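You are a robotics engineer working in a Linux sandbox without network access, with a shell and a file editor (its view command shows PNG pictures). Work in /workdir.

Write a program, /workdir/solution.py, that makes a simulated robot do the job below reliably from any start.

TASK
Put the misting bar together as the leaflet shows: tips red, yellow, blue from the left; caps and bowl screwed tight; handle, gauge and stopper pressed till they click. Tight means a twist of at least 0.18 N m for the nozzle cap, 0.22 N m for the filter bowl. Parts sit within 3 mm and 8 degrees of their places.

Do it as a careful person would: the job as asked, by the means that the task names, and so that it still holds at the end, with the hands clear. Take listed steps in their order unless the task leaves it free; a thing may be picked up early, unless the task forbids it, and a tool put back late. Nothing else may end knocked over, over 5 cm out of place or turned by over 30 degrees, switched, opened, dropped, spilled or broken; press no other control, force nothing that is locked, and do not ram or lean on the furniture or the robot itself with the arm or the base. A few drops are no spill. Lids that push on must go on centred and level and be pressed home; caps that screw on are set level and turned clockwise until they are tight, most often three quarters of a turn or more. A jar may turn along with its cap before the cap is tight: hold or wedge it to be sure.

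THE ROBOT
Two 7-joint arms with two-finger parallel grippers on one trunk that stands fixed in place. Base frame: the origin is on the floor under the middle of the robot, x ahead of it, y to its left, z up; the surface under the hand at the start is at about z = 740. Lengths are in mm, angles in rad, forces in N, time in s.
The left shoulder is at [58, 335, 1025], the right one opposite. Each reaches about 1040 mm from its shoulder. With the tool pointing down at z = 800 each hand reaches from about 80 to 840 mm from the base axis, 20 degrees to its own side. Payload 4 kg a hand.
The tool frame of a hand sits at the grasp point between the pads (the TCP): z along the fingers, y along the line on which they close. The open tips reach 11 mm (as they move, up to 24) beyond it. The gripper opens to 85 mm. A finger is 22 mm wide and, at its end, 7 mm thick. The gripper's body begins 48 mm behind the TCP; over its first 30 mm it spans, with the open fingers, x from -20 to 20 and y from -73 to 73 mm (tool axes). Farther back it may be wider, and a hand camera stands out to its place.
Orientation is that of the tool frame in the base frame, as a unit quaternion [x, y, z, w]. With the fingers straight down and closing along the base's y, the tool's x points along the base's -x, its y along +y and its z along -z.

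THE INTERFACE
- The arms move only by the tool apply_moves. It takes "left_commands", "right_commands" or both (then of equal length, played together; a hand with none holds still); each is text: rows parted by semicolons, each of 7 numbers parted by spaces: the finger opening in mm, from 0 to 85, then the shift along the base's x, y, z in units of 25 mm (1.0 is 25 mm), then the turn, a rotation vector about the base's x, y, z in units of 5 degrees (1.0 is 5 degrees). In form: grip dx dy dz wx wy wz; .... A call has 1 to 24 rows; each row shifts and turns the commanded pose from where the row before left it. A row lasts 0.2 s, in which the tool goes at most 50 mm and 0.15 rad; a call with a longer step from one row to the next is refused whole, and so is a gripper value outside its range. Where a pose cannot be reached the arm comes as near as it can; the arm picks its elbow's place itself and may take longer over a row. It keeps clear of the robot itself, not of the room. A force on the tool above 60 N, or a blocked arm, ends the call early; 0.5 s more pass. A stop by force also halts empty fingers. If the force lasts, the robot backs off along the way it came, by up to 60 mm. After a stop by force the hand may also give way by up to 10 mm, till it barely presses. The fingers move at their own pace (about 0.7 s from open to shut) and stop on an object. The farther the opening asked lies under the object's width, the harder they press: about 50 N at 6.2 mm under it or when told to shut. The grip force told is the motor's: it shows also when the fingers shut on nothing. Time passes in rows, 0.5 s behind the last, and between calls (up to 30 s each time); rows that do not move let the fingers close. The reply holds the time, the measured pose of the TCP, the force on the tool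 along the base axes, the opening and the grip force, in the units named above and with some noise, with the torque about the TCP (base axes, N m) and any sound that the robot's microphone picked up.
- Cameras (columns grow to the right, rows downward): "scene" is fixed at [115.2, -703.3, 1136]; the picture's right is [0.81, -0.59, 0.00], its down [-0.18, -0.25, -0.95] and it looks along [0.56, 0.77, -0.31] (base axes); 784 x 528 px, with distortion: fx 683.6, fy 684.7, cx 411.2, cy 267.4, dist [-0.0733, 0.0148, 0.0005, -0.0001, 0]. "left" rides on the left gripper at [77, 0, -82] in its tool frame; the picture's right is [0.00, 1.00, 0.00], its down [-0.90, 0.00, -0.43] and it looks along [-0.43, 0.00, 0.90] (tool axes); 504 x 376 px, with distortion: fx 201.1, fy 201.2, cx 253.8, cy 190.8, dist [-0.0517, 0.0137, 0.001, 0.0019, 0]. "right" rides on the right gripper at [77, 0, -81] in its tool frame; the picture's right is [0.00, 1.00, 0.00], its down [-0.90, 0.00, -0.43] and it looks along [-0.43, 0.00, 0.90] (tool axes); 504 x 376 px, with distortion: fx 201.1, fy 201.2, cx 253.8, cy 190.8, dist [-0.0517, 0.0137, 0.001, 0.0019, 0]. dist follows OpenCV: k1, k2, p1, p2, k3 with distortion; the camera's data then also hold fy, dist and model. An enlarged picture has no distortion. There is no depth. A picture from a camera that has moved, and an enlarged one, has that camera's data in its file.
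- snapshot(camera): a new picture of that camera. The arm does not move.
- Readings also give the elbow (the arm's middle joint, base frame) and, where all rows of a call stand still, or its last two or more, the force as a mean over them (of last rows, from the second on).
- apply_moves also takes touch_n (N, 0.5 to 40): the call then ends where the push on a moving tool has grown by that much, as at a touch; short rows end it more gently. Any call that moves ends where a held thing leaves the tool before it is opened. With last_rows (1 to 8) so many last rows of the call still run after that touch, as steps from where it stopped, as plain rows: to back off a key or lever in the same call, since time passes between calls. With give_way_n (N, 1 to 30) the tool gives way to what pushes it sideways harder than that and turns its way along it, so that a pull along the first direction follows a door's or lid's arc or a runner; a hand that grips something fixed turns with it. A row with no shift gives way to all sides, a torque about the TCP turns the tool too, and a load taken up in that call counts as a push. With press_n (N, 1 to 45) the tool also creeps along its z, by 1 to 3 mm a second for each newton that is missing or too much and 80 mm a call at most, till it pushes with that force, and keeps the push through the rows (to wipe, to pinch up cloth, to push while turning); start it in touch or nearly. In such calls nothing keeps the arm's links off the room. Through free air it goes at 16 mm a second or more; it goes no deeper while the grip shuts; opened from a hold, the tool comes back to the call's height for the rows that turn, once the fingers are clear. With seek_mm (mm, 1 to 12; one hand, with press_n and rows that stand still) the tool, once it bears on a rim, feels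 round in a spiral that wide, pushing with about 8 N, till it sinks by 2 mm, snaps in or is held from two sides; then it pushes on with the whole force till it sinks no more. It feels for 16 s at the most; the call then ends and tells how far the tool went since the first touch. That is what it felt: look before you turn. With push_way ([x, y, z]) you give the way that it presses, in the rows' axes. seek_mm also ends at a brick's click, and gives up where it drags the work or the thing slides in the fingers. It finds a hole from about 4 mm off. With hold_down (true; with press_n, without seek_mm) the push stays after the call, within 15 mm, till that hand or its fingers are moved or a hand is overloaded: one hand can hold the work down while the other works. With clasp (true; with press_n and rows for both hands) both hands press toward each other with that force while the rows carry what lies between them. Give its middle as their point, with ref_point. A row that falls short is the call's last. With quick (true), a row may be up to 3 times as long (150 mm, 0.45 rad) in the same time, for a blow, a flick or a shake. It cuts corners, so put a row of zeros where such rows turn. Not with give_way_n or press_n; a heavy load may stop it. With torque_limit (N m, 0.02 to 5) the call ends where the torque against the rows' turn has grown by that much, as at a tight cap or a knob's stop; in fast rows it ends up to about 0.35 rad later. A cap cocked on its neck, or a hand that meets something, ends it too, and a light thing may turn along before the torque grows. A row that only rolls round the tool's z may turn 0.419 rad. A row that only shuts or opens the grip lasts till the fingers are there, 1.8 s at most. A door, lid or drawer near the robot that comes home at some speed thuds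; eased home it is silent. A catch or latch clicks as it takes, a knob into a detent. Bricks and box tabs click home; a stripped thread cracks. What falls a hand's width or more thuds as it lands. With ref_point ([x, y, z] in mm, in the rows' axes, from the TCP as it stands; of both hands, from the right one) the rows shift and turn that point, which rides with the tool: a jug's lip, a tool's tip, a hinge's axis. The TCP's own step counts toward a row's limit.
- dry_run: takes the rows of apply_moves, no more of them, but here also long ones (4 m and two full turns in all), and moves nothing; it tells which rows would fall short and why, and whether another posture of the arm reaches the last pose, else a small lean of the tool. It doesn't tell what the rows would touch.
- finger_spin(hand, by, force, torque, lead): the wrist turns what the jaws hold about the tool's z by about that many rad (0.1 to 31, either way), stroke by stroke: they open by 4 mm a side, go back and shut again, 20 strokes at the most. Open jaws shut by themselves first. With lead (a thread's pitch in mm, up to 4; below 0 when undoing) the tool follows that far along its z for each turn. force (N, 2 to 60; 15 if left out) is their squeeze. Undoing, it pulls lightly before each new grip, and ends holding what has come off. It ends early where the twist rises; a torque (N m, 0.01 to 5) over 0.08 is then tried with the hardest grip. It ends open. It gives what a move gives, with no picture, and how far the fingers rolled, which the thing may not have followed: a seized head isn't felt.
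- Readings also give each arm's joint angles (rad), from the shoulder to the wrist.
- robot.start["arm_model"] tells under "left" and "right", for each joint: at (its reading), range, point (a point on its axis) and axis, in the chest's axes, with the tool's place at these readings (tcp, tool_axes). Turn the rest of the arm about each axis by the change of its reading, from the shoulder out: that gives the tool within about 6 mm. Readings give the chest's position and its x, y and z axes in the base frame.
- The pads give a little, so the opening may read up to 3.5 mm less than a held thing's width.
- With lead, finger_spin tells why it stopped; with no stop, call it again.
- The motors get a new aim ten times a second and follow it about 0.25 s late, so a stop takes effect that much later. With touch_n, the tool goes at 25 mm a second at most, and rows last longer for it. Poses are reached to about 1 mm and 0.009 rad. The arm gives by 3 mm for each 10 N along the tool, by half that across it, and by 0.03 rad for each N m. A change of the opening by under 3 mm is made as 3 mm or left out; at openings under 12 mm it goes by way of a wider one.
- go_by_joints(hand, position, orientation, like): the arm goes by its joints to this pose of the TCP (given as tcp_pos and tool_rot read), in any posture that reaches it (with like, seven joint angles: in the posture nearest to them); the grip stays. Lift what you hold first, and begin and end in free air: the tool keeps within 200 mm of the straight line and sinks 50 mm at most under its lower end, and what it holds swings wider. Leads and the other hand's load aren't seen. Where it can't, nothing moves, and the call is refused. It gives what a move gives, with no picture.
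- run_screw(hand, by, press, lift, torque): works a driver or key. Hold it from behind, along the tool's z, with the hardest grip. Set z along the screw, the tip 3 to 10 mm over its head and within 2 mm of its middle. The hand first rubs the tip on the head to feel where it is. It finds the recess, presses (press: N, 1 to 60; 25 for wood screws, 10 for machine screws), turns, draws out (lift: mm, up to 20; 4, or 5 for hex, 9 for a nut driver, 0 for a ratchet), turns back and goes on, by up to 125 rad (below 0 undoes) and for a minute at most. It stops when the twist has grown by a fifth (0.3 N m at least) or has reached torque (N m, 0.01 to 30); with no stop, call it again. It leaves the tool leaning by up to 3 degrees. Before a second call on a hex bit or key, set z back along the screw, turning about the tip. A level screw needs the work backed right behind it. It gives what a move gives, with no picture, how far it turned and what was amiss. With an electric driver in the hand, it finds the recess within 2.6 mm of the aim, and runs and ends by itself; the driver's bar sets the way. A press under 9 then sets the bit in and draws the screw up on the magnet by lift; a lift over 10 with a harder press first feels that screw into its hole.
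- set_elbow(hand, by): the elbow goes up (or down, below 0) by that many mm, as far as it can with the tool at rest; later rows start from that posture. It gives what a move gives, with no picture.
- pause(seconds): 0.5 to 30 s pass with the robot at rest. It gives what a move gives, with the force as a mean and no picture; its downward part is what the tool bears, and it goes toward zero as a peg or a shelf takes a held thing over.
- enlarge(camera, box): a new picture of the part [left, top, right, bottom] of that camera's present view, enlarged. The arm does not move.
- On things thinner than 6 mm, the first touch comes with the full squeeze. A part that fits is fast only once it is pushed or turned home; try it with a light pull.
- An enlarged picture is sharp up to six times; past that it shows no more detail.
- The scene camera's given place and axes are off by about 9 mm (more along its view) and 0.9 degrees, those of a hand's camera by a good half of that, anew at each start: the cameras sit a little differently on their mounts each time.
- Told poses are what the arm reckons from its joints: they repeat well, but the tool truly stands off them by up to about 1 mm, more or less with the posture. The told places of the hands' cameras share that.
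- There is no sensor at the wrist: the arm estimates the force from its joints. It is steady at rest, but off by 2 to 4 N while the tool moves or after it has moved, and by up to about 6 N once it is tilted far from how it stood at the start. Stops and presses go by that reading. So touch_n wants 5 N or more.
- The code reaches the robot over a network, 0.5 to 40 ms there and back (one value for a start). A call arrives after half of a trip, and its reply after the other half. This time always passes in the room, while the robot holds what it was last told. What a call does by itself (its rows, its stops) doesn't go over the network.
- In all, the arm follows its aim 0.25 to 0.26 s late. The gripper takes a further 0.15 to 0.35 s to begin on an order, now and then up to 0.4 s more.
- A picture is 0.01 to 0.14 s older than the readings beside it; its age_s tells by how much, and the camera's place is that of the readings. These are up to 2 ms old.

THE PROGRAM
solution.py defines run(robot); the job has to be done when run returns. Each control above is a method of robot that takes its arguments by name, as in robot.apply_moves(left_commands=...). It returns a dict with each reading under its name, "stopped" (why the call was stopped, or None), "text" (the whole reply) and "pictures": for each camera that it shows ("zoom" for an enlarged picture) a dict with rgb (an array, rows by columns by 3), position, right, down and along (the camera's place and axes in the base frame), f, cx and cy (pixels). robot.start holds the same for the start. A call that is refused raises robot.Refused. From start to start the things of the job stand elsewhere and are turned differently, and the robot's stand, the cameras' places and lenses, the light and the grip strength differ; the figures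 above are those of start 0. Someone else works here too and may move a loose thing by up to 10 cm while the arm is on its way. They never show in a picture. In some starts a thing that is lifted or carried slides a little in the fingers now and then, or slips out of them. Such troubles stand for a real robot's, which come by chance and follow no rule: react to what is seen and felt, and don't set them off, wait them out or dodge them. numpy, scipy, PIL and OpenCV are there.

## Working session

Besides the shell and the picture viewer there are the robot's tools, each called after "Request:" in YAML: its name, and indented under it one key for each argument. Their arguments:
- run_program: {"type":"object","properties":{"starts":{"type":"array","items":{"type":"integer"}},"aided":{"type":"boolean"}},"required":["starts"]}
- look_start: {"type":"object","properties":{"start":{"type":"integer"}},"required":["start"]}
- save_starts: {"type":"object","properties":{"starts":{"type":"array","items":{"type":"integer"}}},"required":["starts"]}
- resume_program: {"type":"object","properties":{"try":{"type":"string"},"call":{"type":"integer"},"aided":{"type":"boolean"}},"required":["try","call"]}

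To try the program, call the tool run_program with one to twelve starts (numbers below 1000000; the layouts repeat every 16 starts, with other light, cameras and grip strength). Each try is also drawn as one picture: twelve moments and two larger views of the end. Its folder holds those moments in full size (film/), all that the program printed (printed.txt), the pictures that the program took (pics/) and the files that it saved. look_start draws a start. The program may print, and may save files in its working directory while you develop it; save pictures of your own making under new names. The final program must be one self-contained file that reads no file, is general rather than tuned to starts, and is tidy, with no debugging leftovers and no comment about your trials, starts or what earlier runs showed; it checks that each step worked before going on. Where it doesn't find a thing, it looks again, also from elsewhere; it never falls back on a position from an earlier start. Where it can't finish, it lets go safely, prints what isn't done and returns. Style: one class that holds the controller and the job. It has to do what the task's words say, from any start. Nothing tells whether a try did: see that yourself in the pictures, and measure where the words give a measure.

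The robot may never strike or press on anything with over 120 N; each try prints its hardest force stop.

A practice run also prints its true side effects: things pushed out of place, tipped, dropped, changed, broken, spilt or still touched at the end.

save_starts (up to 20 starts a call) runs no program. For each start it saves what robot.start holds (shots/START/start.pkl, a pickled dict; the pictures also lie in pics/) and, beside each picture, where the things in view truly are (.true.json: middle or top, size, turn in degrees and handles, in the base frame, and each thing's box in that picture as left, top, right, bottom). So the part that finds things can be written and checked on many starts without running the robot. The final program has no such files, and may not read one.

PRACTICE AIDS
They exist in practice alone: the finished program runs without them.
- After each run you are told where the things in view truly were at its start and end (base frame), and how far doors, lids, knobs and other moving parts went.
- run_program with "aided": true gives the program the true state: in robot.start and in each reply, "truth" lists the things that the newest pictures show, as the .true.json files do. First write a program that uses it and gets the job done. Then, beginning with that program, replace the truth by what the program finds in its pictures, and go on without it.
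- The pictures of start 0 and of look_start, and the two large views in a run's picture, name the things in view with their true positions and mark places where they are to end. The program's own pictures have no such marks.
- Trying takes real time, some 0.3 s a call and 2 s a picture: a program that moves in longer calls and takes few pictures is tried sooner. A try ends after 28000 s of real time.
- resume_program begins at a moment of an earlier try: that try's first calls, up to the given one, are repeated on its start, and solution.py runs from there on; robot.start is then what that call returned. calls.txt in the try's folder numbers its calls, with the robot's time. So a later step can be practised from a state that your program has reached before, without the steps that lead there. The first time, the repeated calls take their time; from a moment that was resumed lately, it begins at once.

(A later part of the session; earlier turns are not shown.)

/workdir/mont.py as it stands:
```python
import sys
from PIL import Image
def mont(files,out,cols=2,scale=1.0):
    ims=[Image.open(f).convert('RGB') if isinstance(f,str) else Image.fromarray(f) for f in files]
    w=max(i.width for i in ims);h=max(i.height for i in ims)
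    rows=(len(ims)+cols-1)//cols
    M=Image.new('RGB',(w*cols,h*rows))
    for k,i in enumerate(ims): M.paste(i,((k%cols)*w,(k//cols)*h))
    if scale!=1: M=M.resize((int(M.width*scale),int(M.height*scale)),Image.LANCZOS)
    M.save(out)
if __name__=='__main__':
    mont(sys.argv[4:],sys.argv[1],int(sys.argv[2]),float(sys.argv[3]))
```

View /workdir/v/a.png

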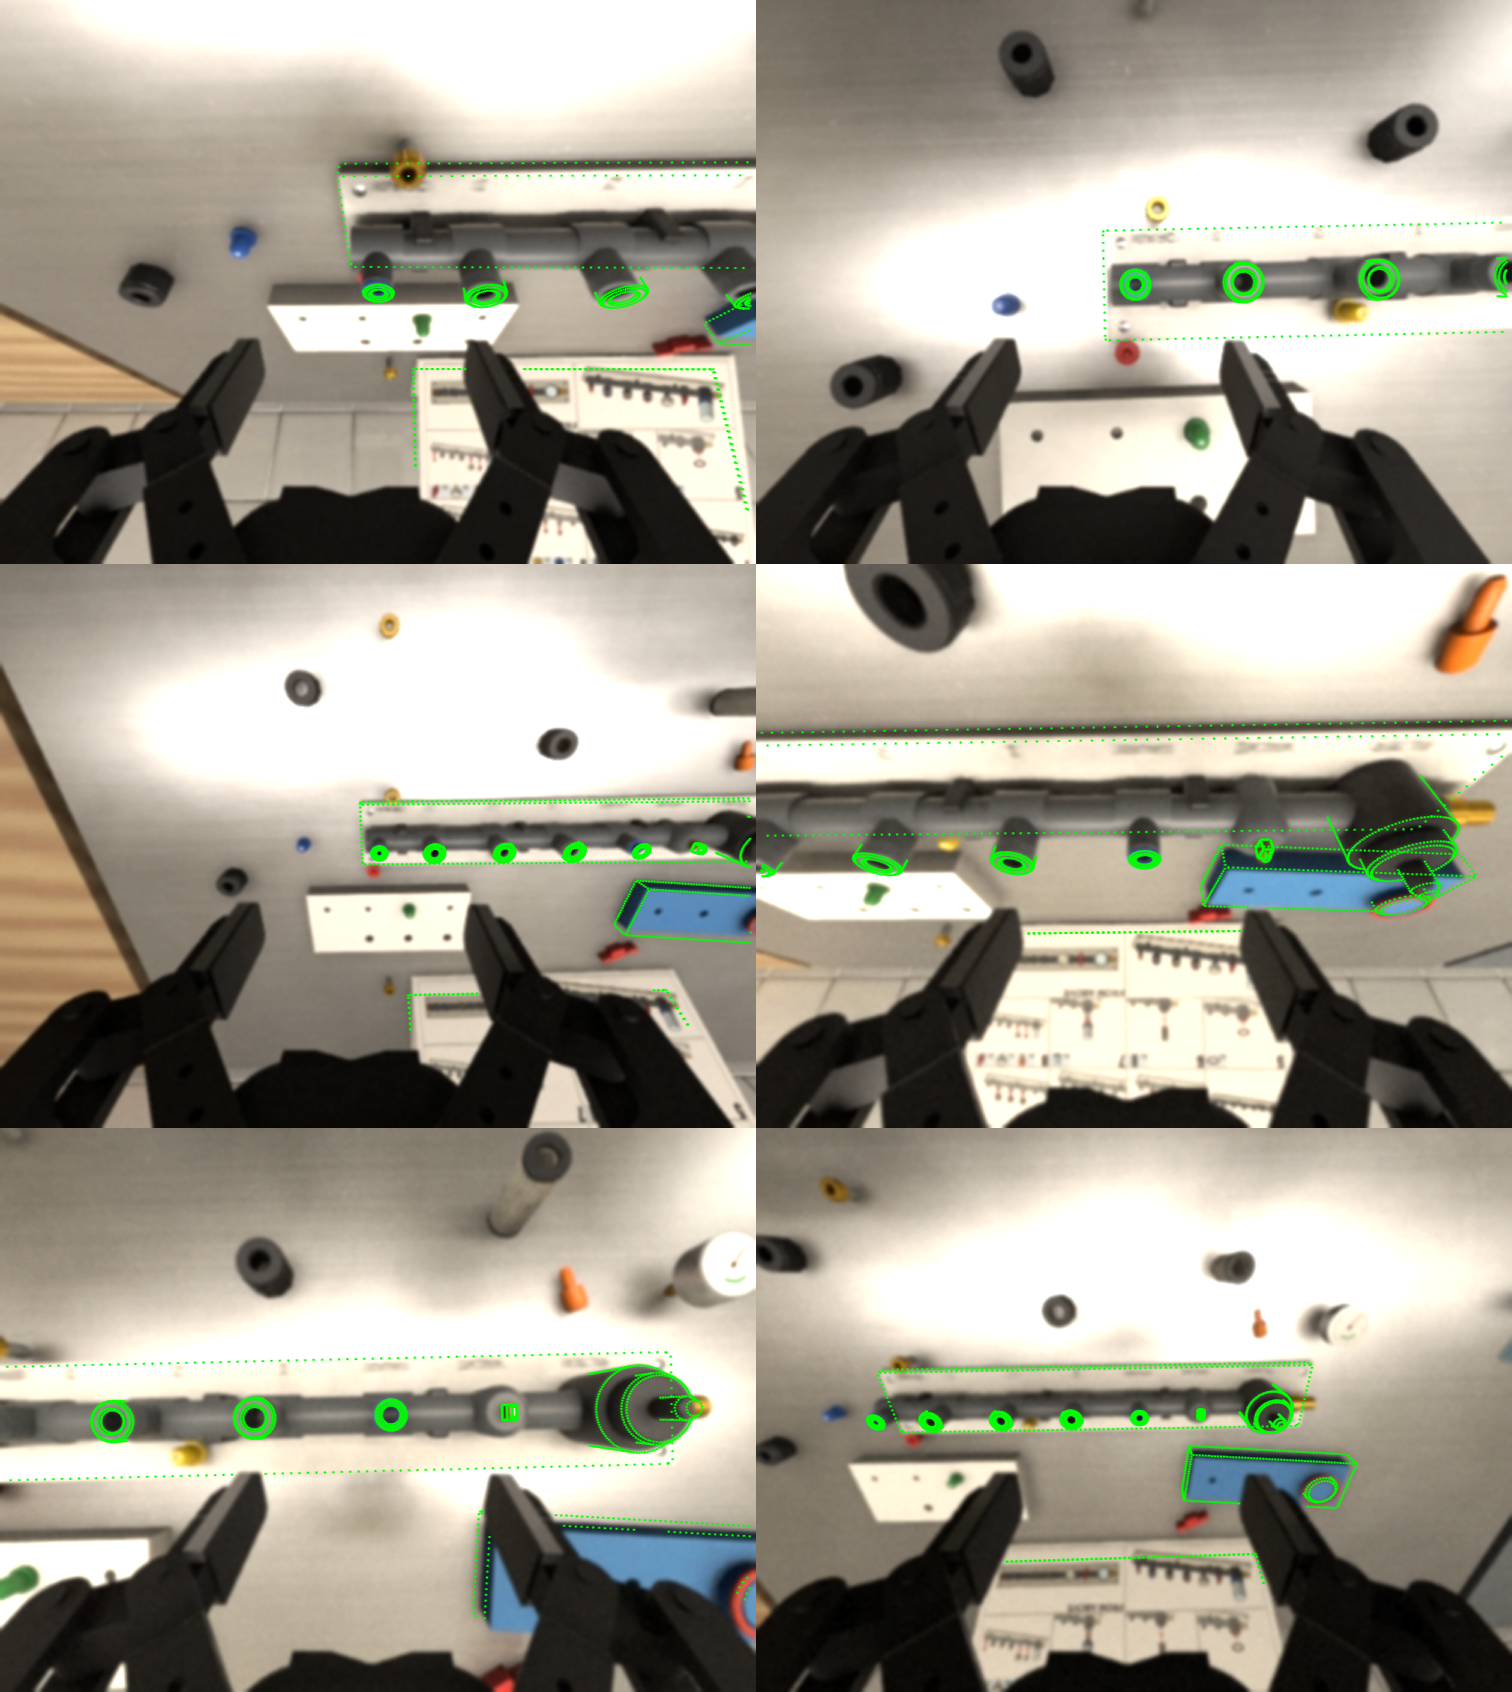

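```bash
cd /workdir; ls; ls src dev; cat src/a_geometry.py src/b_models.py
```

```text
dev
mont.py
pics
pp.sh
pq.py
runs
shots
solution.py
src
start0
t1.py
t10.py
t11.py
t12.py
t13.py
t14.py
t2.py
t3.py
t4.py
t5.py
t6.py
t7.py
t8.py
t9.py
v
dev:
core.py
e1.py
e2.py
e3.py
e4.py
e5.py
e6.py
e7.py
e8.py
e9.py
lib0.py
off.py
vis0.py

src:
a_geometry.py
b_models.py
c_vision.py
"""Puts the misting bar together: finds the parts with the hand cameras and fits them in the leaflet's order.

Lengths are in mm, angles in degrees unless they are joint angles, and all poses are in the base frame.
"""
from types import SimpleNamespace as Record

import cv2
import numpy as np
from scipy.optimize import least_squares
from scipy.spatial.transform import Rotation

HANDS = ("left", "right")
TABLE = 740.0
UP = np.array([0.0, 0.0, 1.0])
DOWN = np.diag([-1.0, 1.0, -1.0])
MAP_ORIGIN, MAP_SIZE = np.array([100.0, -850.0]), (1200, 1750)


# ---------------------------------------------------------------- geometry

def unit(v):
    v = np.asarray(v, float)
    return v / np.maximum(np.linalg.norm(v, axis=-1, keepdims=True), 1e-12)


def turn(vector):
    return Rotation.from_rotvec(vector).as_matrix()


def yawed(degrees):
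    return turn(np.multiply.outer(np.radians(degrees), UP))


def tilted(degrees):
    return turn(np.multiply.outer(np.radians(degrees), [0.0, 1.0, 0.0]))


def angle(a, b):
    return np.degrees(np.arccos(np.clip((unit(a) * unit(b)).sum(-1), -1, 1)))


def heading(v):
    return np.degrees(np.arctan2(v[..., 1], v[..., 0]))


def wrapped(degrees):
    return (degrees + 180) % 360 - 180


def steps(low, high, gap):
    """Middles of equal pieces, each at most gap long, from low to high."""
    count = max(1, int(np.ceil(abs(high - low) / gap)))
    return low + (np.arange(count) + 0.5) * (high - low) / count


def lattice(*axes):
    return np.stack(np.meshgrid(*axes, indexing="ij"), -1).reshape(-1, len(axes))


def box_skin(box, gap):
    """Points on the faces, edges and corners of a box given as three (low, high) pairs."""
    axes = [np.linspace(low, high, int(np.ceil((high - low) / gap)) + 1) for low, high in box]
    return np.concatenate([lattice(*axes[:k], box[k], *axes[k + 1:]) for k in range(3)])


def solid(profile=(), blocks=(), gap=1.0):
    """A shape made of a turned body and of boxes.

    The profile lists (radius, height) from the foot outward, up and back in; a third entry marks a corner
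    that shows no edge. A crease row holds a point, the edge's direction there and the outward direction.
    """
    corners = np.array([corner[:2] for corner in profile], float).reshape(-1, 2)
    runs = np.roll(corners, -1, 0) - corners
    normals = unit(runs[:, ::-1] * [1, -1])
    boxes = np.array(blocks, float).reshape(-1, 3, 2)
    creases, skin, section = [], [], None

    def circle(r, z, spacing):
        a = steps(0, 2 * np.pi, spacing / max(r, 1))
        return np.c_[r * np.cos(a), r * np.sin(a), z + 0 * a], np.c_[np.cos(a), np.sin(a), 0 * a]

    for k, corner in enumerate(corners):
        if corner[0] > 0 and len(profile[k]) == 2:
            points, out = circle(*corner, gap)
            lean = unit(normals[k] + normals[k - 1])
            creases.append(np.c_[points, np.cross(UP, out), lean[0] * out + lean[1] * UP])
        for s in np.r_[0, steps(0, 1, 0.7 / np.linalg.norm(runs[k]))]:
            skin.append(circle(*(corner + s * runs[k]), 0.7)[0])
    if len(corners):
        pixels = np.round((corners - [0, corners[:, 1].min() - 1]) * 10).astype(np.int32)
        section = cv2.fillPoly(np.zeros(pixels.max(0)[::-1] + 3, np.uint8), [pixels], 1) > 0
    for box in boxes:
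        skin.append(box_skin(box, 0.7))
        for k in range(3):
            points = lattice(*box[:k], steps(box[k, 0] + 0.5, box[k, 1] - 0.5, gap), *box[k + 1:])
            out = unit(np.sign(points - box.mean(1)) * (np.arange(3) != k))
            creases.append(np.c_[points, 0 * points + np.eye(3)[k], out])
    skin = np.concatenate(skin).astype(np.float32)
    bounds = np.c_[skin.min(0), skin.max(0)].astype(float)
    return Record(corners=corners, runs=runs, normals=normals, section=section, boxes=boxes, gap=gap, skin=skin,
                  creases=np.concatenate(creases), bounds=bounds, middle=bounds.mean(1),
                  few=skin[np.random.default_rng(0).choice(len(skin), 600)].astype(float),
                  span=np.linalg.norm(np.ptp(bounds, axis=1)))


def inside(shape, points):
    hit = np.zeros(points.shape[:-1], bool)
    for box in shape.boxes:
        hit |= ((points > box[:, 0]) & (points < box[:, 1])).all(-1)
    if shape.section is not None:
        row = ((points[..., 2] - shape.corners[:, 1].min() + 1) * 10 + 0.5).astype(int)
        column = (np.hypot(points[..., 0], points[..., 1]) * 10 + 0.5).astype(int)
        hit |= shape.section[row.clip(0, len(shape.section) - 1), column.clip(0, shape.section.shape[1] - 1)]
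    return hit


def outline(shape, eye):
    """The rows of the shape's creases and rims that show from the eye, in the shape's own frame."""
    rows = [shape.creases]
    distance, bearing = np.hypot(eye[0], eye[1]) + 1e-6, np.arctan2(eye[1], eye[0])
    for corner, run, normal in zip(shape.corners, shape.runs, shape.normals):
        length = np.linalg.norm(run)
        if normal[0] < 0.05 or length < 1.5:
            continue
        cosine = (corner[0] - normal[1] / normal[0] * (eye[2] - corner[1])) / distance
        if abs(cosine) < 1:
            along = corner + steps(0, 1, shape.gap / length)[:, None] * run
            for a in (bearing - np.arccos(cosine), bearing + np.arccos(cosine)):
                plane = np.array([[np.cos(a), np.sin(a), 0], UP])
                rows.append(np.c_[along @ plane, np.tile(np.r_[run @ plane / length, normal @ plane], (len(along), 1))])
    rows = np.concatenate(rows)
    start = rows[:, :3] + 0.25 * rows[:, 6:]
    march = shape.span * np.linspace(0.1, 1, 24)[:, None] ** 2
    return rows[~inside(shape, start[:, None] + unit(eye - start)[:, None] * march).any(1)]


def halo(shape, rows, eye):
    """Points just outside the shape's silhouette as seen from the eye."""
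    sight = unit(eye - rows[:, :3])
    points = rows[:, :3] + 2.2 * unit(rows[:, 6:] - sight * (rows[:, 6:] * sight).sum(1)[:, None])
    march = shape.span * np.linspace(-0.8, 0.8, 33)[:, None]
    return points[~inside(shape, points[:, None] + sight[:, None] * march).any(1)]


def thinned(rows, count):
    return rows[np.linspace(0, len(rows) - 1, min(count, len(rows))).astype(int)]


def placed(thing, points):
    return points @ thing.R.T + thing.t


def middle(thing):
    return placed(thing, thing.shape.middle)


def cells(points):
    index = (points[..., :2] - MAP_ORIGIN + 0.5).astype(np.int32)
    return index[..., 0].clip(0, MAP_SIZE[0] - 1), index[..., 1].clip(0, MAP_SIZE[1] - 1)


def stamp(heights, things):
    """Raises a height map, in place, to the tops of these things."""
    for thing in things:
        points = placed(thing, thing.shape.skin)
        np.maximum.at(heights, cells(points), points[:, 2].astype(np.float32))
    return heights


def grown(heights, radius):
    return cv2.dilate(heights, cv2.getStructuringElement(cv2.MORPH_ELLIPSE, (2 * radius + 1,) * 2))


# ---------------------------------------------------------------- the gripper

def tip_reach(opening):
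    """How far the finger tips stand beyond the TCP."""
    return np.sqrt(57.5 ** 2 - (opening / 2 - 5.5) ** 2) - 33


def finger_boxes(opening):
    """Pad, finger back and knuckle of both fingers, in the tool frame."""
    y, z = opening / 2, tip_reach(opening)
    one = np.array([[(-11, 11), (y, y + 7), (z - 38, z)], [(-7.5, 7.5), (y + 7, y + 14), (z - 38, z - 5)],
                    [(-19, 19), (max(y - 6, 0), y + 30), (-48, z - 37)]])
    other = one.copy()
    other[:, 1] = -one[:, 1, ::-1]
    return np.concatenate([one, other])


BODY_BOXES = np.array([[(-20, 20), (-73, 73), (-100, -48)], [(-62, 40), (-42, 42), (-150, -76)],
                       [(40, 106), (-25, 25), (-125, -70)], [(-47, 82), (-47, 47), (-190, -146)],
                       [(-50, 50), (-50, 50), (-355, -190)]], float)
BODY_POINTS = np.concatenate([box_skin(box, 14) for box in BODY_BOXES])


def finger_points(opening):
    return np.concatenate([box_skin(box, 3.7 if k % 3 < 2 else 7) for k, box in enumerate(finger_boxes(opening))])


def blocked(eye, points, boxes):
    """Whether the line from the eye to each point passes through one of the boxes."""
    way = points[:, None, :, None] - eye[:, None]
    reach = (boxes - eye[:, None]) / np.where(np.abs(way) < 1e-9, 1e-9, way)
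    enter, leave = reach.min(-1).max(-1), reach.max(-1).min(-1)
    return ((enter < leave) & (enter < 1) & (leave > 0)).any(1)


# ---------------------------------------------------------------- the things of the job

def kind(shape, colour, tinted, grips=(), rests=(0, 180, 90), count=1, seat=0.0, mouth=0.0):
    """A kind of part.

    tinted is the range of heights that shows its colour; a grip is (width, from height, to height) and, on a
    part that isn't round, the bearing of the hand; rests are the tilts it can lie at; seat is the height of its
    foot over the table when it is set in, and mouth that at which the foot meets its place.
    """
    few = shape.few
    tint = few[(few[:, 2] > tinted[0]) & (few[:, 2] < tinted[1])][:50]
    return Record(shape=shape, colour=colour, tint=tint * [0.85, 0.85, 1] if shape.span < 60 else tint, grips=grips,
                  rests=rests, count=count, seat=seat, mouth=mouth, round=shape.section is not None)


def spray_tip(colour):
    shape = solid([(0, 0), (2, 0), (2.9, 3.4), (2.9, 6.3, 0), (8.9, 6.3), (8.9, 9.2), (6.6, 9.2, 0), (6.6, 21.5),
                   (4, 24), (0, 24)])
    return kind(shape, colour, (6, 23), [(13.1, 9.2, 21.5)], (0, 180, 102), seat=70, mouth=76)


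KINDS = {
    "strainer": kind(solid([(0, 0), (3.4, 0), (4.9, 2.2), (4.9, 18.6, 0), (8.55, 18.6), (8.55, 27.1), (7.75, 27.9),
                            (4.7, 27.9), (3.9, 27.1), (3.9, 18.6, 0), (0, 18.6)]),
                     "brass", (19, 28), [(17.0, 18.6, 27.6)], (0, 180, 78), count=3, seat=48, mouth=66),
    "red tip": spray_tip("red"),
    "yellow tip": spray_tip("yellow"),
    "blue tip": spray_tip("blue"),
    "green tip": spray_tip("green"),
    "cap": kind(solid([(11.5, 0), (16.15, 0), (16.15, 24), (15.2, 24.8), (7.7, 24.8), (6.9, 24), (6.9, 20, 0),
                       (11.5, 20, 0)], gap=1.5),
                "dark", (1, 24), [(32.5, 1, 24)], count=3, seat=64, mouth=94),
    "ring": kind(solid([(19.35, 1), (20.35, 0), (23.3, 0), (24.3, 1), (24.3, 3), (23.3, 4), (20.35, 4), (19.35, 3)],
                       gap=3), "red", (0, 4), rests=(0,), seat=56),
    "cartridge": kind(solid([(6.4, 0), (13.7, 0), (13.7, 2.4), (13.4, 2.5, 0), (13.4, 55.5, 0), (13.7, 55.6),
                             (13.7, 57.4), (13.1, 58), (6.8, 58), (6.4, 57.6)], gap=1.8),
                      "dark", (1, 57), [(26.7, 20, 57.5)], (0, 90), seat=68, mouth=85.5),
    "bowl": kind(solid([(21.3, 0), (24, 0), (25, 1), (25, 15.9), (23.1, 15.9, 0), (23.1, 75.5), (0, 75.5),
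                        (0, 73, 0), (21.3, 73, 0)], gap=2.5),
                 "blue", (0.5, 15.5), [(46.2, 28, 74)], (91, 0, 180), seat=66, mouth=126),
    "handle": kind(solid(blocks=[[(-7.8, 7.8), (-9.8, 9.8), (0, 15.3)], [(-3.7, 3.7), (9.8, 25.6), (3.5, 19)],
                                 [(-3.7, 3.7), (-25.6, -9.8), (3.5, 19)]], gap=1.3),
                   "red", (2, 17), [(15.7, 0, 15.3, 90), (51.2, 3.5, 19, 0)], seat=55, mouth=63.5),
    "gauge": kind(solid([(0, 0), (3.2, 0), (4.65, 2.8), (4.65, 24.8, 0), (21, 24.8), (21, 42), (18.9, 42), (0, 42)],
                        gap=1.8), "pale", (25, 43), [(41.2, 25, 42)], seat=49, mouth=64.3),
    "stopper": kind(solid([(0, 0), (2.3, 0), (3.9, 2.7), (3.9, 16, 0), (7.35, 16), (7.35, 30.4), (5.8, 32), (0, 32)]),
                    "orange", (2, 31), [(14.8, 16, 30.5)], (90, 180, 0), seat=49, mouth=64.3),
}

# Hue and half width of each colour, in degrees.
HUES = {"red": (2, 16), "orange": (23, 12), "brass": (41, 15), "yellow": (50, 14), "green": (125, 45),
        "blue": (218, 28)}


def port(radius, flat, bore, top, wall):
    """The top of a tube that stands on the bar."""
    return solid([(bore, top - wall, 0), (radius, top - wall, 0), (radius, top - 1), (radius - 1, top), (flat, top),
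                  (bore, top - 1)])


# The bar's frame: the origin on the table under the drain, y along the bar toward the filter.
NOZZLE = port(11, 7, 6, 66, 9)
STATIONS = {
    "drain": (0.0, port(8.45, 5.1, 4.1, 64.3, 2.5)),
    "nozzle 3": (60.0, NOZZLE),
    "nozzle 2": (135.5, NOZZLE),
    "nozzle 1": (211.0, NOZZLE),
    "gauge": (284.0, port(8.45, 6.15, 5.1, 64.3, 2.5)),
    "valve": (351.0, solid(blocks=[[(-4.45, 4.45), (-2.74, 2.74), (53.5, 60.2)],
                                   [(-2.84, 2.84), (-1.21, 1.21), (60.2, 63.5)]], gap=0.6)),
    "filter": (426.0, solid([(0, 20), (24.9, 20, 0), (24.9, 55.7), (19.2, 55.7, 0), (19.2, 66.5), (17.7, 68),
                             (5.8, 68, 0), (5.8, 82), (3.7, 85.5), (0, 85.5)], gap=1.5)),
}
BOARD = solid(blocks=[[(-40, 40), (-23, 487), (0, 12)]], gap=6)
WHITE_TRAY = solid(blocks=[[(-51, 51), (-110, 110), (0, 18)]], gap=4)
BLUE_TRAY = solid([(0, 23), (20.5, 23, 0), (20.5, 34), (17.3, 34, 0), (17.3, 36), (0, 36)],
                  [[(-38, 38), (-178, 42), (0, 23)]], gap=4)
LEAFLET = solid(blocks=[[(0, 2), (-215, 215), (0, 290)]], gap=8)
LEAFLET_LEAN = 22
```

```bash
cd /workdir; cat src/c_vision.py; cat dev/off.py; cat t14.py; cat dev/lib0.py
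```

```text
# ---------------------------------------------------------------- pictures

def project(view, points):
    local = (points - view.eye) @ view.axes
    return view.centre + view.f * local[..., :2] / np.maximum(local[..., 2:], 1.0)


def sight(view, pixels):
    flat = (np.asarray(pixels, float) - view.centre) / view.f
    return unit(np.concatenate([flat, np.ones_like(flat[..., :1])], -1) @ view.axes.T)


def at_height(view, pixels, z):
    way = sight(view, pixels)
    return view.eye + way * ((z - view.eye[2]) / np.minimum(way[..., 2], -0.05))[..., None]


def pixels_per_mm(view, point):
    return view.f / max((point - view.eye) @ view.axes[:, 2], 1.0)


def in_frame(view, pixels):
    return ((pixels > 3) & (pixels < np.array(view.soft.shape[1::-1]) - 4)).all(-1)


def lookup(image, pixels):
    index = (pixels + 0.5).astype(np.int32)
    return image[index[..., 1].clip(0, image.shape[0] - 1), index[..., 0].clip(0, image.shape[1] - 1)]


def visible(view, points, heights=None):
    """Whether the points are in the picture, clear of the gripper and of what the height map holds."""
    to_tool = view.tool.R
    shown = in_frame(view, project(view, points))
    shown &= ~blocked((view.eye - view.tool.t) @ to_tool, (points - view.tool.t) @ to_tool, view.blockers)
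    if heights is not None:
        path = points[:, None] + unit(view.eye - points)[:, None] * np.geomspace(4, 90, 16)[:, None]
        shown &= (path[..., 2] > heights[cells(path)] - 1).all(1)
    return shown


def edge_normals(view, points, directions):
    return unit((project(view, points + 0.1 * directions) - project(view, points))[..., ::-1] * [1, -1])


def edge_maps(view):
    """For eight directions, how clearly an edge runs across that direction at each pixel (0 to 255)."""
    if view.edges is None:
        gx, gy = (cv2.Sobel(view.soft, cv2.CV_32F, *order, scale=1 / 1600) for order in ((1, 0), (0, 1)))
        xx, xy, yy = (gx * gx).sum(2), (gx * gy).sum(2), (gy * gy).sum(2)
        power = [np.sqrt(np.abs(np.cos(a) ** 2 * xx + np.sin(2 * a) * xy + np.sin(a) ** 2 * yy))
                 for a in np.arange(8) * np.pi / 8]
        clear = [cv2.GaussianBlur(np.clip(power[k] - power[k - 4], 0, 6), (0, 0), 0.8) for k in range(8)]
        view.edges = (np.stack(clear, -1) * 42).astype(np.uint8)
    return view.edges


def nearest_edges(view, pixels, normals, reach):
    """Offset along each normal to the most likely edge within reach, and that edge's strength."""
    offsets = np.arange(-round(reach) - 2, round(reach) + 3.0)
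    profile = 0
    for side in (-1.5, 0, 1.5):
        grid = (pixels + side * normals[:, ::-1] * [1, -1])[:, None] + normals[:, None] * offsets[:, None]
        profile = profile + cv2.remap(view.soft, grid.astype(np.float32), None, cv2.INTER_LINEAR,
                                      borderMode=cv2.BORDER_REPLICATE) / 600
    slope = np.linalg.norm(profile[:, 2:] - profile[:, :-2], axis=2) / 2
    before, here, after = slope[:, :-2], slope[:, 1:-1], slope[:, 2:]
    merit = ((here >= before) & (here > after) & (here > 1.5)) * np.sqrt(np.minimum(here, 40))
    merit = merit * np.exp(-(offsets[2:-2] / (0.8 * reach)) ** 2)
    best = np.arange(len(pixels)), merit.argmax(1)
    a, b, c = before[best], here[best], after[best]
    found = merit[best] > 0
    return found * (offsets[2:-2][best[1]] + 0.5 * (a - c) / np.minimum(a - 2 * b + c, -1e-6)), found * b


def colour_match(tones, colour):
    """How well pixels (hue, saturation, value, value against the surroundings) show a colour, from 0 to 1."""
    hue, saturation, value, shade = np.moveaxis(tones.astype(np.float32), -1, 0)
    vivid = np.clip((saturation - 45) / 45, 0, 1) * np.clip((saturation * value / 255 - 8) / 12, 0, 1)
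    if colour == "vivid":
        return vivid
    if colour == "dark":
        return np.clip((175 - shade) / 45, 0, 1) * (1 - vivid)
    if colour == "pale":
        return np.clip((shade - 50) / 60, 0, 1) * (1 - vivid)
    centre, width = HUES[colour]
    return vivid * np.exp(-(wrapped(hue * 360 / 256 - centre) / width) ** 4)


def agreement(view, thing, shifts, heights=None, sharp=False):
    """How well the picture shows the thing at each shift of its place, and how much of it is in sight.

    Edges count where the outline says they are; a part's colour must fill it and end at its silhouette.
    """
    eye = (view.eye - thing.t - shifts.mean(0)) @ thing.R
    rows = outline(thing.shape, eye)

    def seen(points):
        points = placed(thing, points)
        shown = visible(view, points + shifts.mean(0), heights)
        return points[shown], shown

    if not sharp:
        rows = thinned(rows, 70)
    points, shown = seen(rows[:, :3])
    if shown.sum() < 8:
        return np.zeros(len(shifts)), 0.0
    normals = edge_normals(view, points + shifts.mean(0), rows[shown, 3:6] @ thing.R.T)
    pixels = project(view, points + shifts[:, None])
    if sharp:
        slack = max(1.2, 0.5 * pixels_per_mm(view, thing.t))
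        offset, strength = nearest_edges(view, pixels[0], normals, 2 * slack)
        score = np.mean(np.minimum(strength / 5, 1) * np.exp(-(offset / slack) ** 2), keepdims=True)
    else:
        direction = np.round(heading(normals) / 22.5).astype(int) % 8
        index = (pixels + 0.5).astype(np.int32).clip(0, np.array(view.soft.shape[1::-1]) - 1)
        score = (edge_maps(view)[index[..., 1], index[..., 0], direction] * in_frame(view, pixels)).mean(1) / 255
    if thing.name in KINDS:
        model = KINDS[thing.name]
        within, around = (
            colour_match(lookup(view.tones, project(view, seen(local)[0] + shifts[:, None])), model.colour)
            for local in (model.tint, halo(thing.shape, thinned(rows, 70), eye)))
        filled = within.sum(1) / max(within.shape[1], 1)
        spilt = around.sum(1) / max(around.shape[1], 1)
        score = 0.6 * score + 0.4 * (score * filled if model.colour == "pale" else filled * (1 - spilt))
    return score, shown.mean()


def refine(thing, views, doubt, reaches, heights=None):
    """Moves a thing so that its outline falls on the edges of the views; returns it with its score.

    doubt is the covariance of its shift and turn. Each view may disagree with the others by its own slack,
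    and by 2 % in apparent size.
    """
    shape, size = thing.shape, 6 + 3 * len(views)
    prior = np.zeros((size, size))
    prior[:6, :6] = np.linalg.inv(doubt)
    for k, view in enumerate(views):
        way = middle(thing) - view.eye
        ray = np.outer(unit(way), unit(way))
        prior[6 + 3 * k:9 + 3 * k, 6 + 3 * k:9 + 3 * k] = (np.eye(3) - ray) / view.slack ** 2 + ray / (way @ way * 4e-4)
    state = np.zeros(size)

    def moved():
        R = turn(state[3:6]) @ thing.R
        return Record(**{**vars(thing), "R": R, "t": middle(thing) + state[:3] - R @ shape.middle})

    for reach in reaches:
        now, matches = moved(), []
        for k, view in enumerate(views):
            own = slice(6 + 3 * k, 9 + 3 * k)
            rows = outline(shape, (view.eye - now.t - state[own]) @ now.R)
            rows = rows[visible(view, placed(now, rows[:, :3]) + state[own], heights)]
            if len(rows) >= 8:
                points = placed(now, rows[:, :3]) + state[own]
                pixels, normals = project(view, points), edge_normals(view, points, rows[:, 3:6] @ now.R.T)
                span = max(2.0, reach * pixels_per_mm(view, now.t))
                offset, strength = nearest_edges(view, pixels, normals, span)
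                slopes = np.stack([((project(view, points + e) - pixels) * normals).sum(1) * 100
                                   for e in np.eye(3) / 100], 1)
                jacobian = np.zeros((len(rows), size))
                jacobian[:, :3] = jacobian[:, own] = slopes
                jacobian[:, 3:6] = np.cross(points - middle(now), slopes)
                matches.append((jacobian, offset, np.minimum(strength / 12, 1) / 3, 0 * offset + 0.35 * span))
        if not matches:
            break
        jacobian, offset, trust, scale = (np.concatenate(column) for column in zip(*matches))
        step = np.zeros(size)
        for _ in range(4):
            weighted = jacobian.T * (trust / (1 + ((offset - jacobian @ step) / scale) ** 2))
            step = np.linalg.solve(weighted @ jacobian + prior, weighted @ offset - prior @ state)
        state += step
    result = moved()
    result.offsets = state[6:].reshape(-1, 3)
    marks = [agreement(view, result, offset[None], heights, sharp=True) for view, offset in zip(views, result.offsets)]
    weights = np.array([shown ** 2 for _, shown in marks])
    result.score = weights @ [score[0] for score, _ in marks] / max(weights.sum(), 0.1)
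    return result


def spread(shift, swing, frame=np.eye(3)):
    """Covariance of a pose from its standard deviations (mm, degrees) along the axes of a frame."""
    axes = np.kron(np.eye(2), frame)
    return axes @ np.diag(np.r_[np.ones(3) * shift, np.radians(np.ones(3) * swing)] ** 2) @ axes.T


def make(name, shape, R, t):
    return Record(name=name, shape=shape, R=R, t=np.array(t, float), score=0.0)


def read_picture(picture, gains):
    """A view without lens distortion, with the images that the searches work on."""
    rgb, f, centre = picture["rgb"], picture["f"], np.array([picture["cx"], picture["cy"]])
    if "dist" in picture:
        lens = np.array([[f, 0, centre[0]], [0, picture.get("fy", f), centre[1]], [0, 0, 1]])
        rgb = cv2.undistort(rgb, lens, np.array(picture["dist"], float), None,
                            np.array([[f, 0, centre[0]], [0, f, centre[1]], [0, 0, 1]]))
    u, _, vt = np.linalg.svd(np.stack([picture["right"], picture["down"], picture["along"]], 1))
    eye = np.array(picture["position"], float)
    soft = cv2.GaussianBlur(4000 * np.sqrt(rgb.astype(np.float32) + 10), (0, 0), 0.9).astype(np.uint16)
    hsv = cv2.cvtColor((cv2.GaussianBlur(rgb, (0, 0), 0.8) * gains).astype(np.uint8), cv2.COLOR_RGB2HSV_FULL)
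    width = int(np.clip(70 * f / max(eye[2] - TABLE, 100), 15, 250)) | 1
    ground = cv2.morphologyEx(hsv[..., 2], cv2.MORPH_CLOSE, np.ones((width, width), np.uint8))
    shade = (255.0 * hsv[..., 2] / np.maximum(ground, 1)).astype(np.uint8)
    return Record(f=f, centre=centre, told_eye=eye, told_axes=u @ vt, eye=eye, axes=u @ vt, soft=soft,
                  tones=np.dstack([hsv, shade]), edges=None, slack=1.0)


def remount(view, mount):
    """Corrects a view's place and axes by the camera's true seat on its mount."""
    view.eye, view.axes = view.told_eye + view.told_axes @ mount[:3], view.told_axes @ turn(mount[3:])


def white_balance(rgb):
    """Gains that turn the steel table grey."""
    pixels = rgb[:rgb.shape[0] * 3 // 5].reshape(-1, 3).astype(float)
    pixels = pixels[(pixels.max(1) < 235) & (pixels.min(1) > 50)]
    cast = np.median(pixels / pixels.sum(1)[:, None], 0)
    return (cast.min() / cast).astype(np.float32)


import sys,pickle,glob,time
sys.path.insert(0,'/workdir')
from mont import mont
import numpy as np, cv2
np.set_printoptions(precision=2,suppress=True,linewidth=170)
exec(''.join(open(f).read() for f in sorted(glob.glob('/workdir/src/*.py'))))
def oldviews(run,ids=None,M=None):
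    ps=[pickle.load(open(f,'rb')) for f in sorted(glob.glob(f'/workdir/runs/{run}/p*.pkl'))]
    G={h:white_balance([p for p in ps if p['cam']==h and p['f']<300][1]['rgb']) for h in HANDS}; vs=[]; T={}
    for i,p in enumerate(ps):
        for t in p.get('truth') or []: T[t['name'],tuple(t['centre'])]=t
        if p['cam']=='scene' or ids is not None and i not in ids: continue
        v=read_picture(p,G[p['cam']]); v.hand=p['cam']; v.rgb=p['rgb']; v.tool=Record(R=p['R'],t=p['tcp']); v.blockers=np.concatenate([finger_boxes(85),BODY_BOXES[:1]]); v.n=i
        if M: remount(v,M[v.hand])
        vs.append(v)
    return vs,list(T.values())
def picture(v): 
    s=v.soft.astype(np.float32)/4000; return (s*s-10).clip(0,255).astype(np.uint8)
def draw(v,things,scale=1,heights=None,col=(0,255,0),gain=1,label=False):
    im=cv2.resize(cv2.convertScaleAbs(picture(v),alpha=gain),None,fx=scale,fy=scale,interpolation=cv2.INTER_CUBIC)
    for t in things:
        X=placed(t,outline(t.shape,(v.eye-t.t)@t.R)[:,:3]); X=X[visible(v,X,heights)]
        for u in (project(v,X)+.5)*scale-.5: cv2.circle(im,(int(u[0]*16),int(u[1]*16)),9,col,-1,cv2.LINE_AA,4)
        if label and len(X): u=project(v,X).max(0)*scale; cv2.putText(im,'%s %.2f'%(t.name[:6],t.score),(int(u[0])-20,int(u[1])+10),0,.4,(255,0,255))
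    return im
def crop(v,things,c,mm=70,px=280,**kw):
    s=px/mm/pixels_per_mm(v,c); im=draw(v,things,s,**kw); u=(project(v,c)*s).astype(int); return np.pad(im,((px,px),(px,px),(0,0)))[u[1]+px//2:u[1]+px*3//2,u[0]+px//2:u[0]+px*3//2]
SURVEYS=['008_start%d'%s for s in range(113,117)]+['009_start%d'%s for s in range(117,123)]
M0={'right':np.r_[5.47,.57,-4.5,np.radians([.43,.24,-1.06])],'left':np.r_[.45,1.43,0,np.radians([.21,.46,-.5])]}
exec(open('dev/off.py').read())
vs,T=oldviews('005_start0',[67,23,63,59,20,17,39,2],M0)
O=np.array([595.2,-145.0,740]); R=yawed(heading(np.array([582.4,280.8])-O[:2])-90)
th=[make(k,s,R,O+R[:,1]*d) for k,(d,s) in STATIONS.items()]+[make('b',BOARD,R,O),make('b',BLUE_TRAY,yawed(-3),[706,384,740]),make('l',LEAFLET,yawed(3)@tilted(22),[878,123,740])]
mont([draw(v,th,1.5,gain=1.3) for v in vs if v.n in(67,23,63,59,20,17)],'v/a.png',2)
import time, pickle, os, sys
import numpy as np
import cv2
from PIL import Image
from scipy.spatial.transform import Rotation as Rot
DOWN=np.diag([-1.,1.,-1.])
def rz(d): return Rot.from_euler('z',d,degrees=True).as_matrix()
def ry(d): return Rot.from_euler('y',d,degrees=True).as_matrix()
def rx(d): return Rot.from_euler('x',d,degrees=True).as_matrix()
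class Dev:
    def __init__(s,robot):
        s.r=robot; s.st=dict(robot.start); s.grip={'left':s.st.get('left_opening',85),'right':s.st.get('right_opening',85)}; s.n=0; s.log=[]
        s.grip={k:min(85,v) for k,v in s.grip.items()}
    def call(s,name,**kw):
        t=time.time()
        r=getattr(s.r,name)(**kw)
        s.st.update({k:v for k,v in r.items() if k not in('pictures',)})
        s.last=r
        s.dt=time.time()-t
        return r
    def pos(s,h): return np.array(s.st[h+'_tcp_pos'])
    def rot(s,h): return Rot.from_quat(s.st[h+'_tool_rot']).as_matrix()
    def rows(s,h,p,R,g,step=45,ang=0.14):
        d=np.array(p,float)-s.pos(h); w=Rot.from_matrix(R@s.rot(h).T).as_rotvec()
        n=int(max(1,np.ceil(np.linalg.norm(d)/step),np.ceil(np.linalg.norm(w)/ang)))
        row='%.2f %.4f %.4f %.4f %.4f %.4f %.4f'%(g,*(d/n/25),*(np.degrees(w)/n/5))
        return [row]*n
    def move(s,h,p,R=None,g=None,step=45,ang=.14,**kw):
        if R is None: R=s.rot(h)
        if g is not None: s.grip[h]=g
        rows=s.rows(h,p,R,s.grip[h],step,ang)
        while rows:
            r=s.call('apply_moves',**{h+'_commands':';'.join(rows[:24])},**kw); rows=rows[24:]
            if r['stopped']: break
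        e=s.pos(h)-p; ew=np.degrees(Rot.from_matrix(s.rot(h)@R.T).as_rotvec())
        print('move',h,np.round(p,1),'err',np.round(e,1),np.round(ew,2),'F',s.st[h+'_contact_force'],'stopped',r['stopped'],'t',s.st['time'],'real %.1f'%s.dt,list(r['pictures']))
        return r
    def zoom(s,cam,box,tag=''):
        r=s.call('enlarge',camera=cam,box=[int(b) for b in box]); p=r['pictures']['zoom']; s.keep(p,cam,tag); return p
    def snap(s,cam,tag=''):
        r=s.call('snapshot',camera=cam); p=r['pictures'][cam]; s.keep(p,cam,tag); return p
    def keep(s,p,cam,tag):
        q=dict(p); q['cam']=cam; q['tag']=tag; q['truth']=s.last.get('truth')
        if cam!='scene': q['tcp']=s.pos(cam); q['R']=s.rot(cam); q['joints']=s.st[cam+'_joint angles']
        pickle.dump(q,open('p%03d.pkl'%s.n,'wb')); Image.fromarray(p['rgb']).save('p%03d.png'%s.n); print('pic',s.n,cam,tag,p['rgb'].shape,'f',p['f'],'real %.1f'%s.dt); s.n+=1
def project(p,X):
    d=np.atleast_2d(X)-p['position']
    x=d@p['right'];y=d@p['down'];z=d@p['along']
    u=x/z;v=y/z
    if 'dist' in p:
        k1,k2,p1,p2,k3=p['dist'];r2=u*u+v*v;k=1+k1*r2+k2*r2*r2+k3*r2**3
        u,v=u*k+2*p1*u*v+p2*(r2+2*u*u),v*k+p1*(r2+2*v*v)+2*p2*u*v
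    return np.stack([p['cx']+p['f']*u,p['cy']+p.get('fy',p['f'])*v],-1)
CAM_T=np.array([77.5,0.5,-81.5]); CAM_R=np.array([[0,1,0],[-.9025,0,-.4306],[-.4306,0,.9025]]).T
def nomcam(d,h):
    R=d.rot(h); C=R@CAM_R
    return dict(position=d.pos(h)+R@CAM_T,right=C[:,0],down=C[:,1],along=C[:,2],f=201.1,cx=253.8,cy=190.8,dist=[-0.0517,0.0137,0.001,0.0019,0])
def zoomat(d,h,X,size,tag=''):
    c=nomcam(d,h); uv=project(c,np.array(X,float))[0]; z=(np.array(X)-c['position'])@c['along']
    hh=max(63,size*201/z); w=hh*504/376
    l=np.clip(uv[0]-w/2,0,504-w); t=np.clip(uv[1]-hh/2,0,376-hh)
    return d.zoom(h,[l,t,l+w,t+hh],tag)
def lookat(d,h,X,R,dist,off=0,**kw):
    v=CAM_R@np.array([0,np.sin(np.radians(off)),np.cos(np.radians(off))])
    return d.move(h,np.array(X)-R@(CAM_T+v*dist),R,**kw)
def tipz(o): return 11+np.sqrt(57.5**2-(o/2-5.5)**2)-44
def show(d,h,tag=''):
    s=d.st; print('   ',tag,'t',s['time'],'pos',s[h+'_tcp_pos'],'F',s[h+'_contact_force'],'T',s[h+'_ft_torque'],'open',s[h+'_opening'],s[h+'_grip_force'],'| stop:',d.last['stopped'],'|',[l for l in d.last['text'].split('\n') if not l.startswith(('left_','right_','chest','time'))],'real %.1f'%d.dt)
def cmd(d,h,rows,tag='',**kw):
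    d.grip[h]=rows[-1][0]
    r=d.call('apply_moves',**{h+'_commands':';'.join('%.2f %.4f %.4f %.4f %.4f %.4f %.4f'%(q[0],*(np.array(q[1:4])/25),*(np.array((list(q[4:])+[0,0,0])[:3])/5)) for q in rows)},**kw); show(d,h,tag); return r
def truth(d,name,near):
    c=[t for t in d.last.get('truth',[]) if name in t['name']]
    c.sort(key=lambda t:np.linalg.norm(np.array(t['centre'])-near))
    print('    truth',{k:v for k,v in c[0].items() if k not in('box','size')} if c else None)
```

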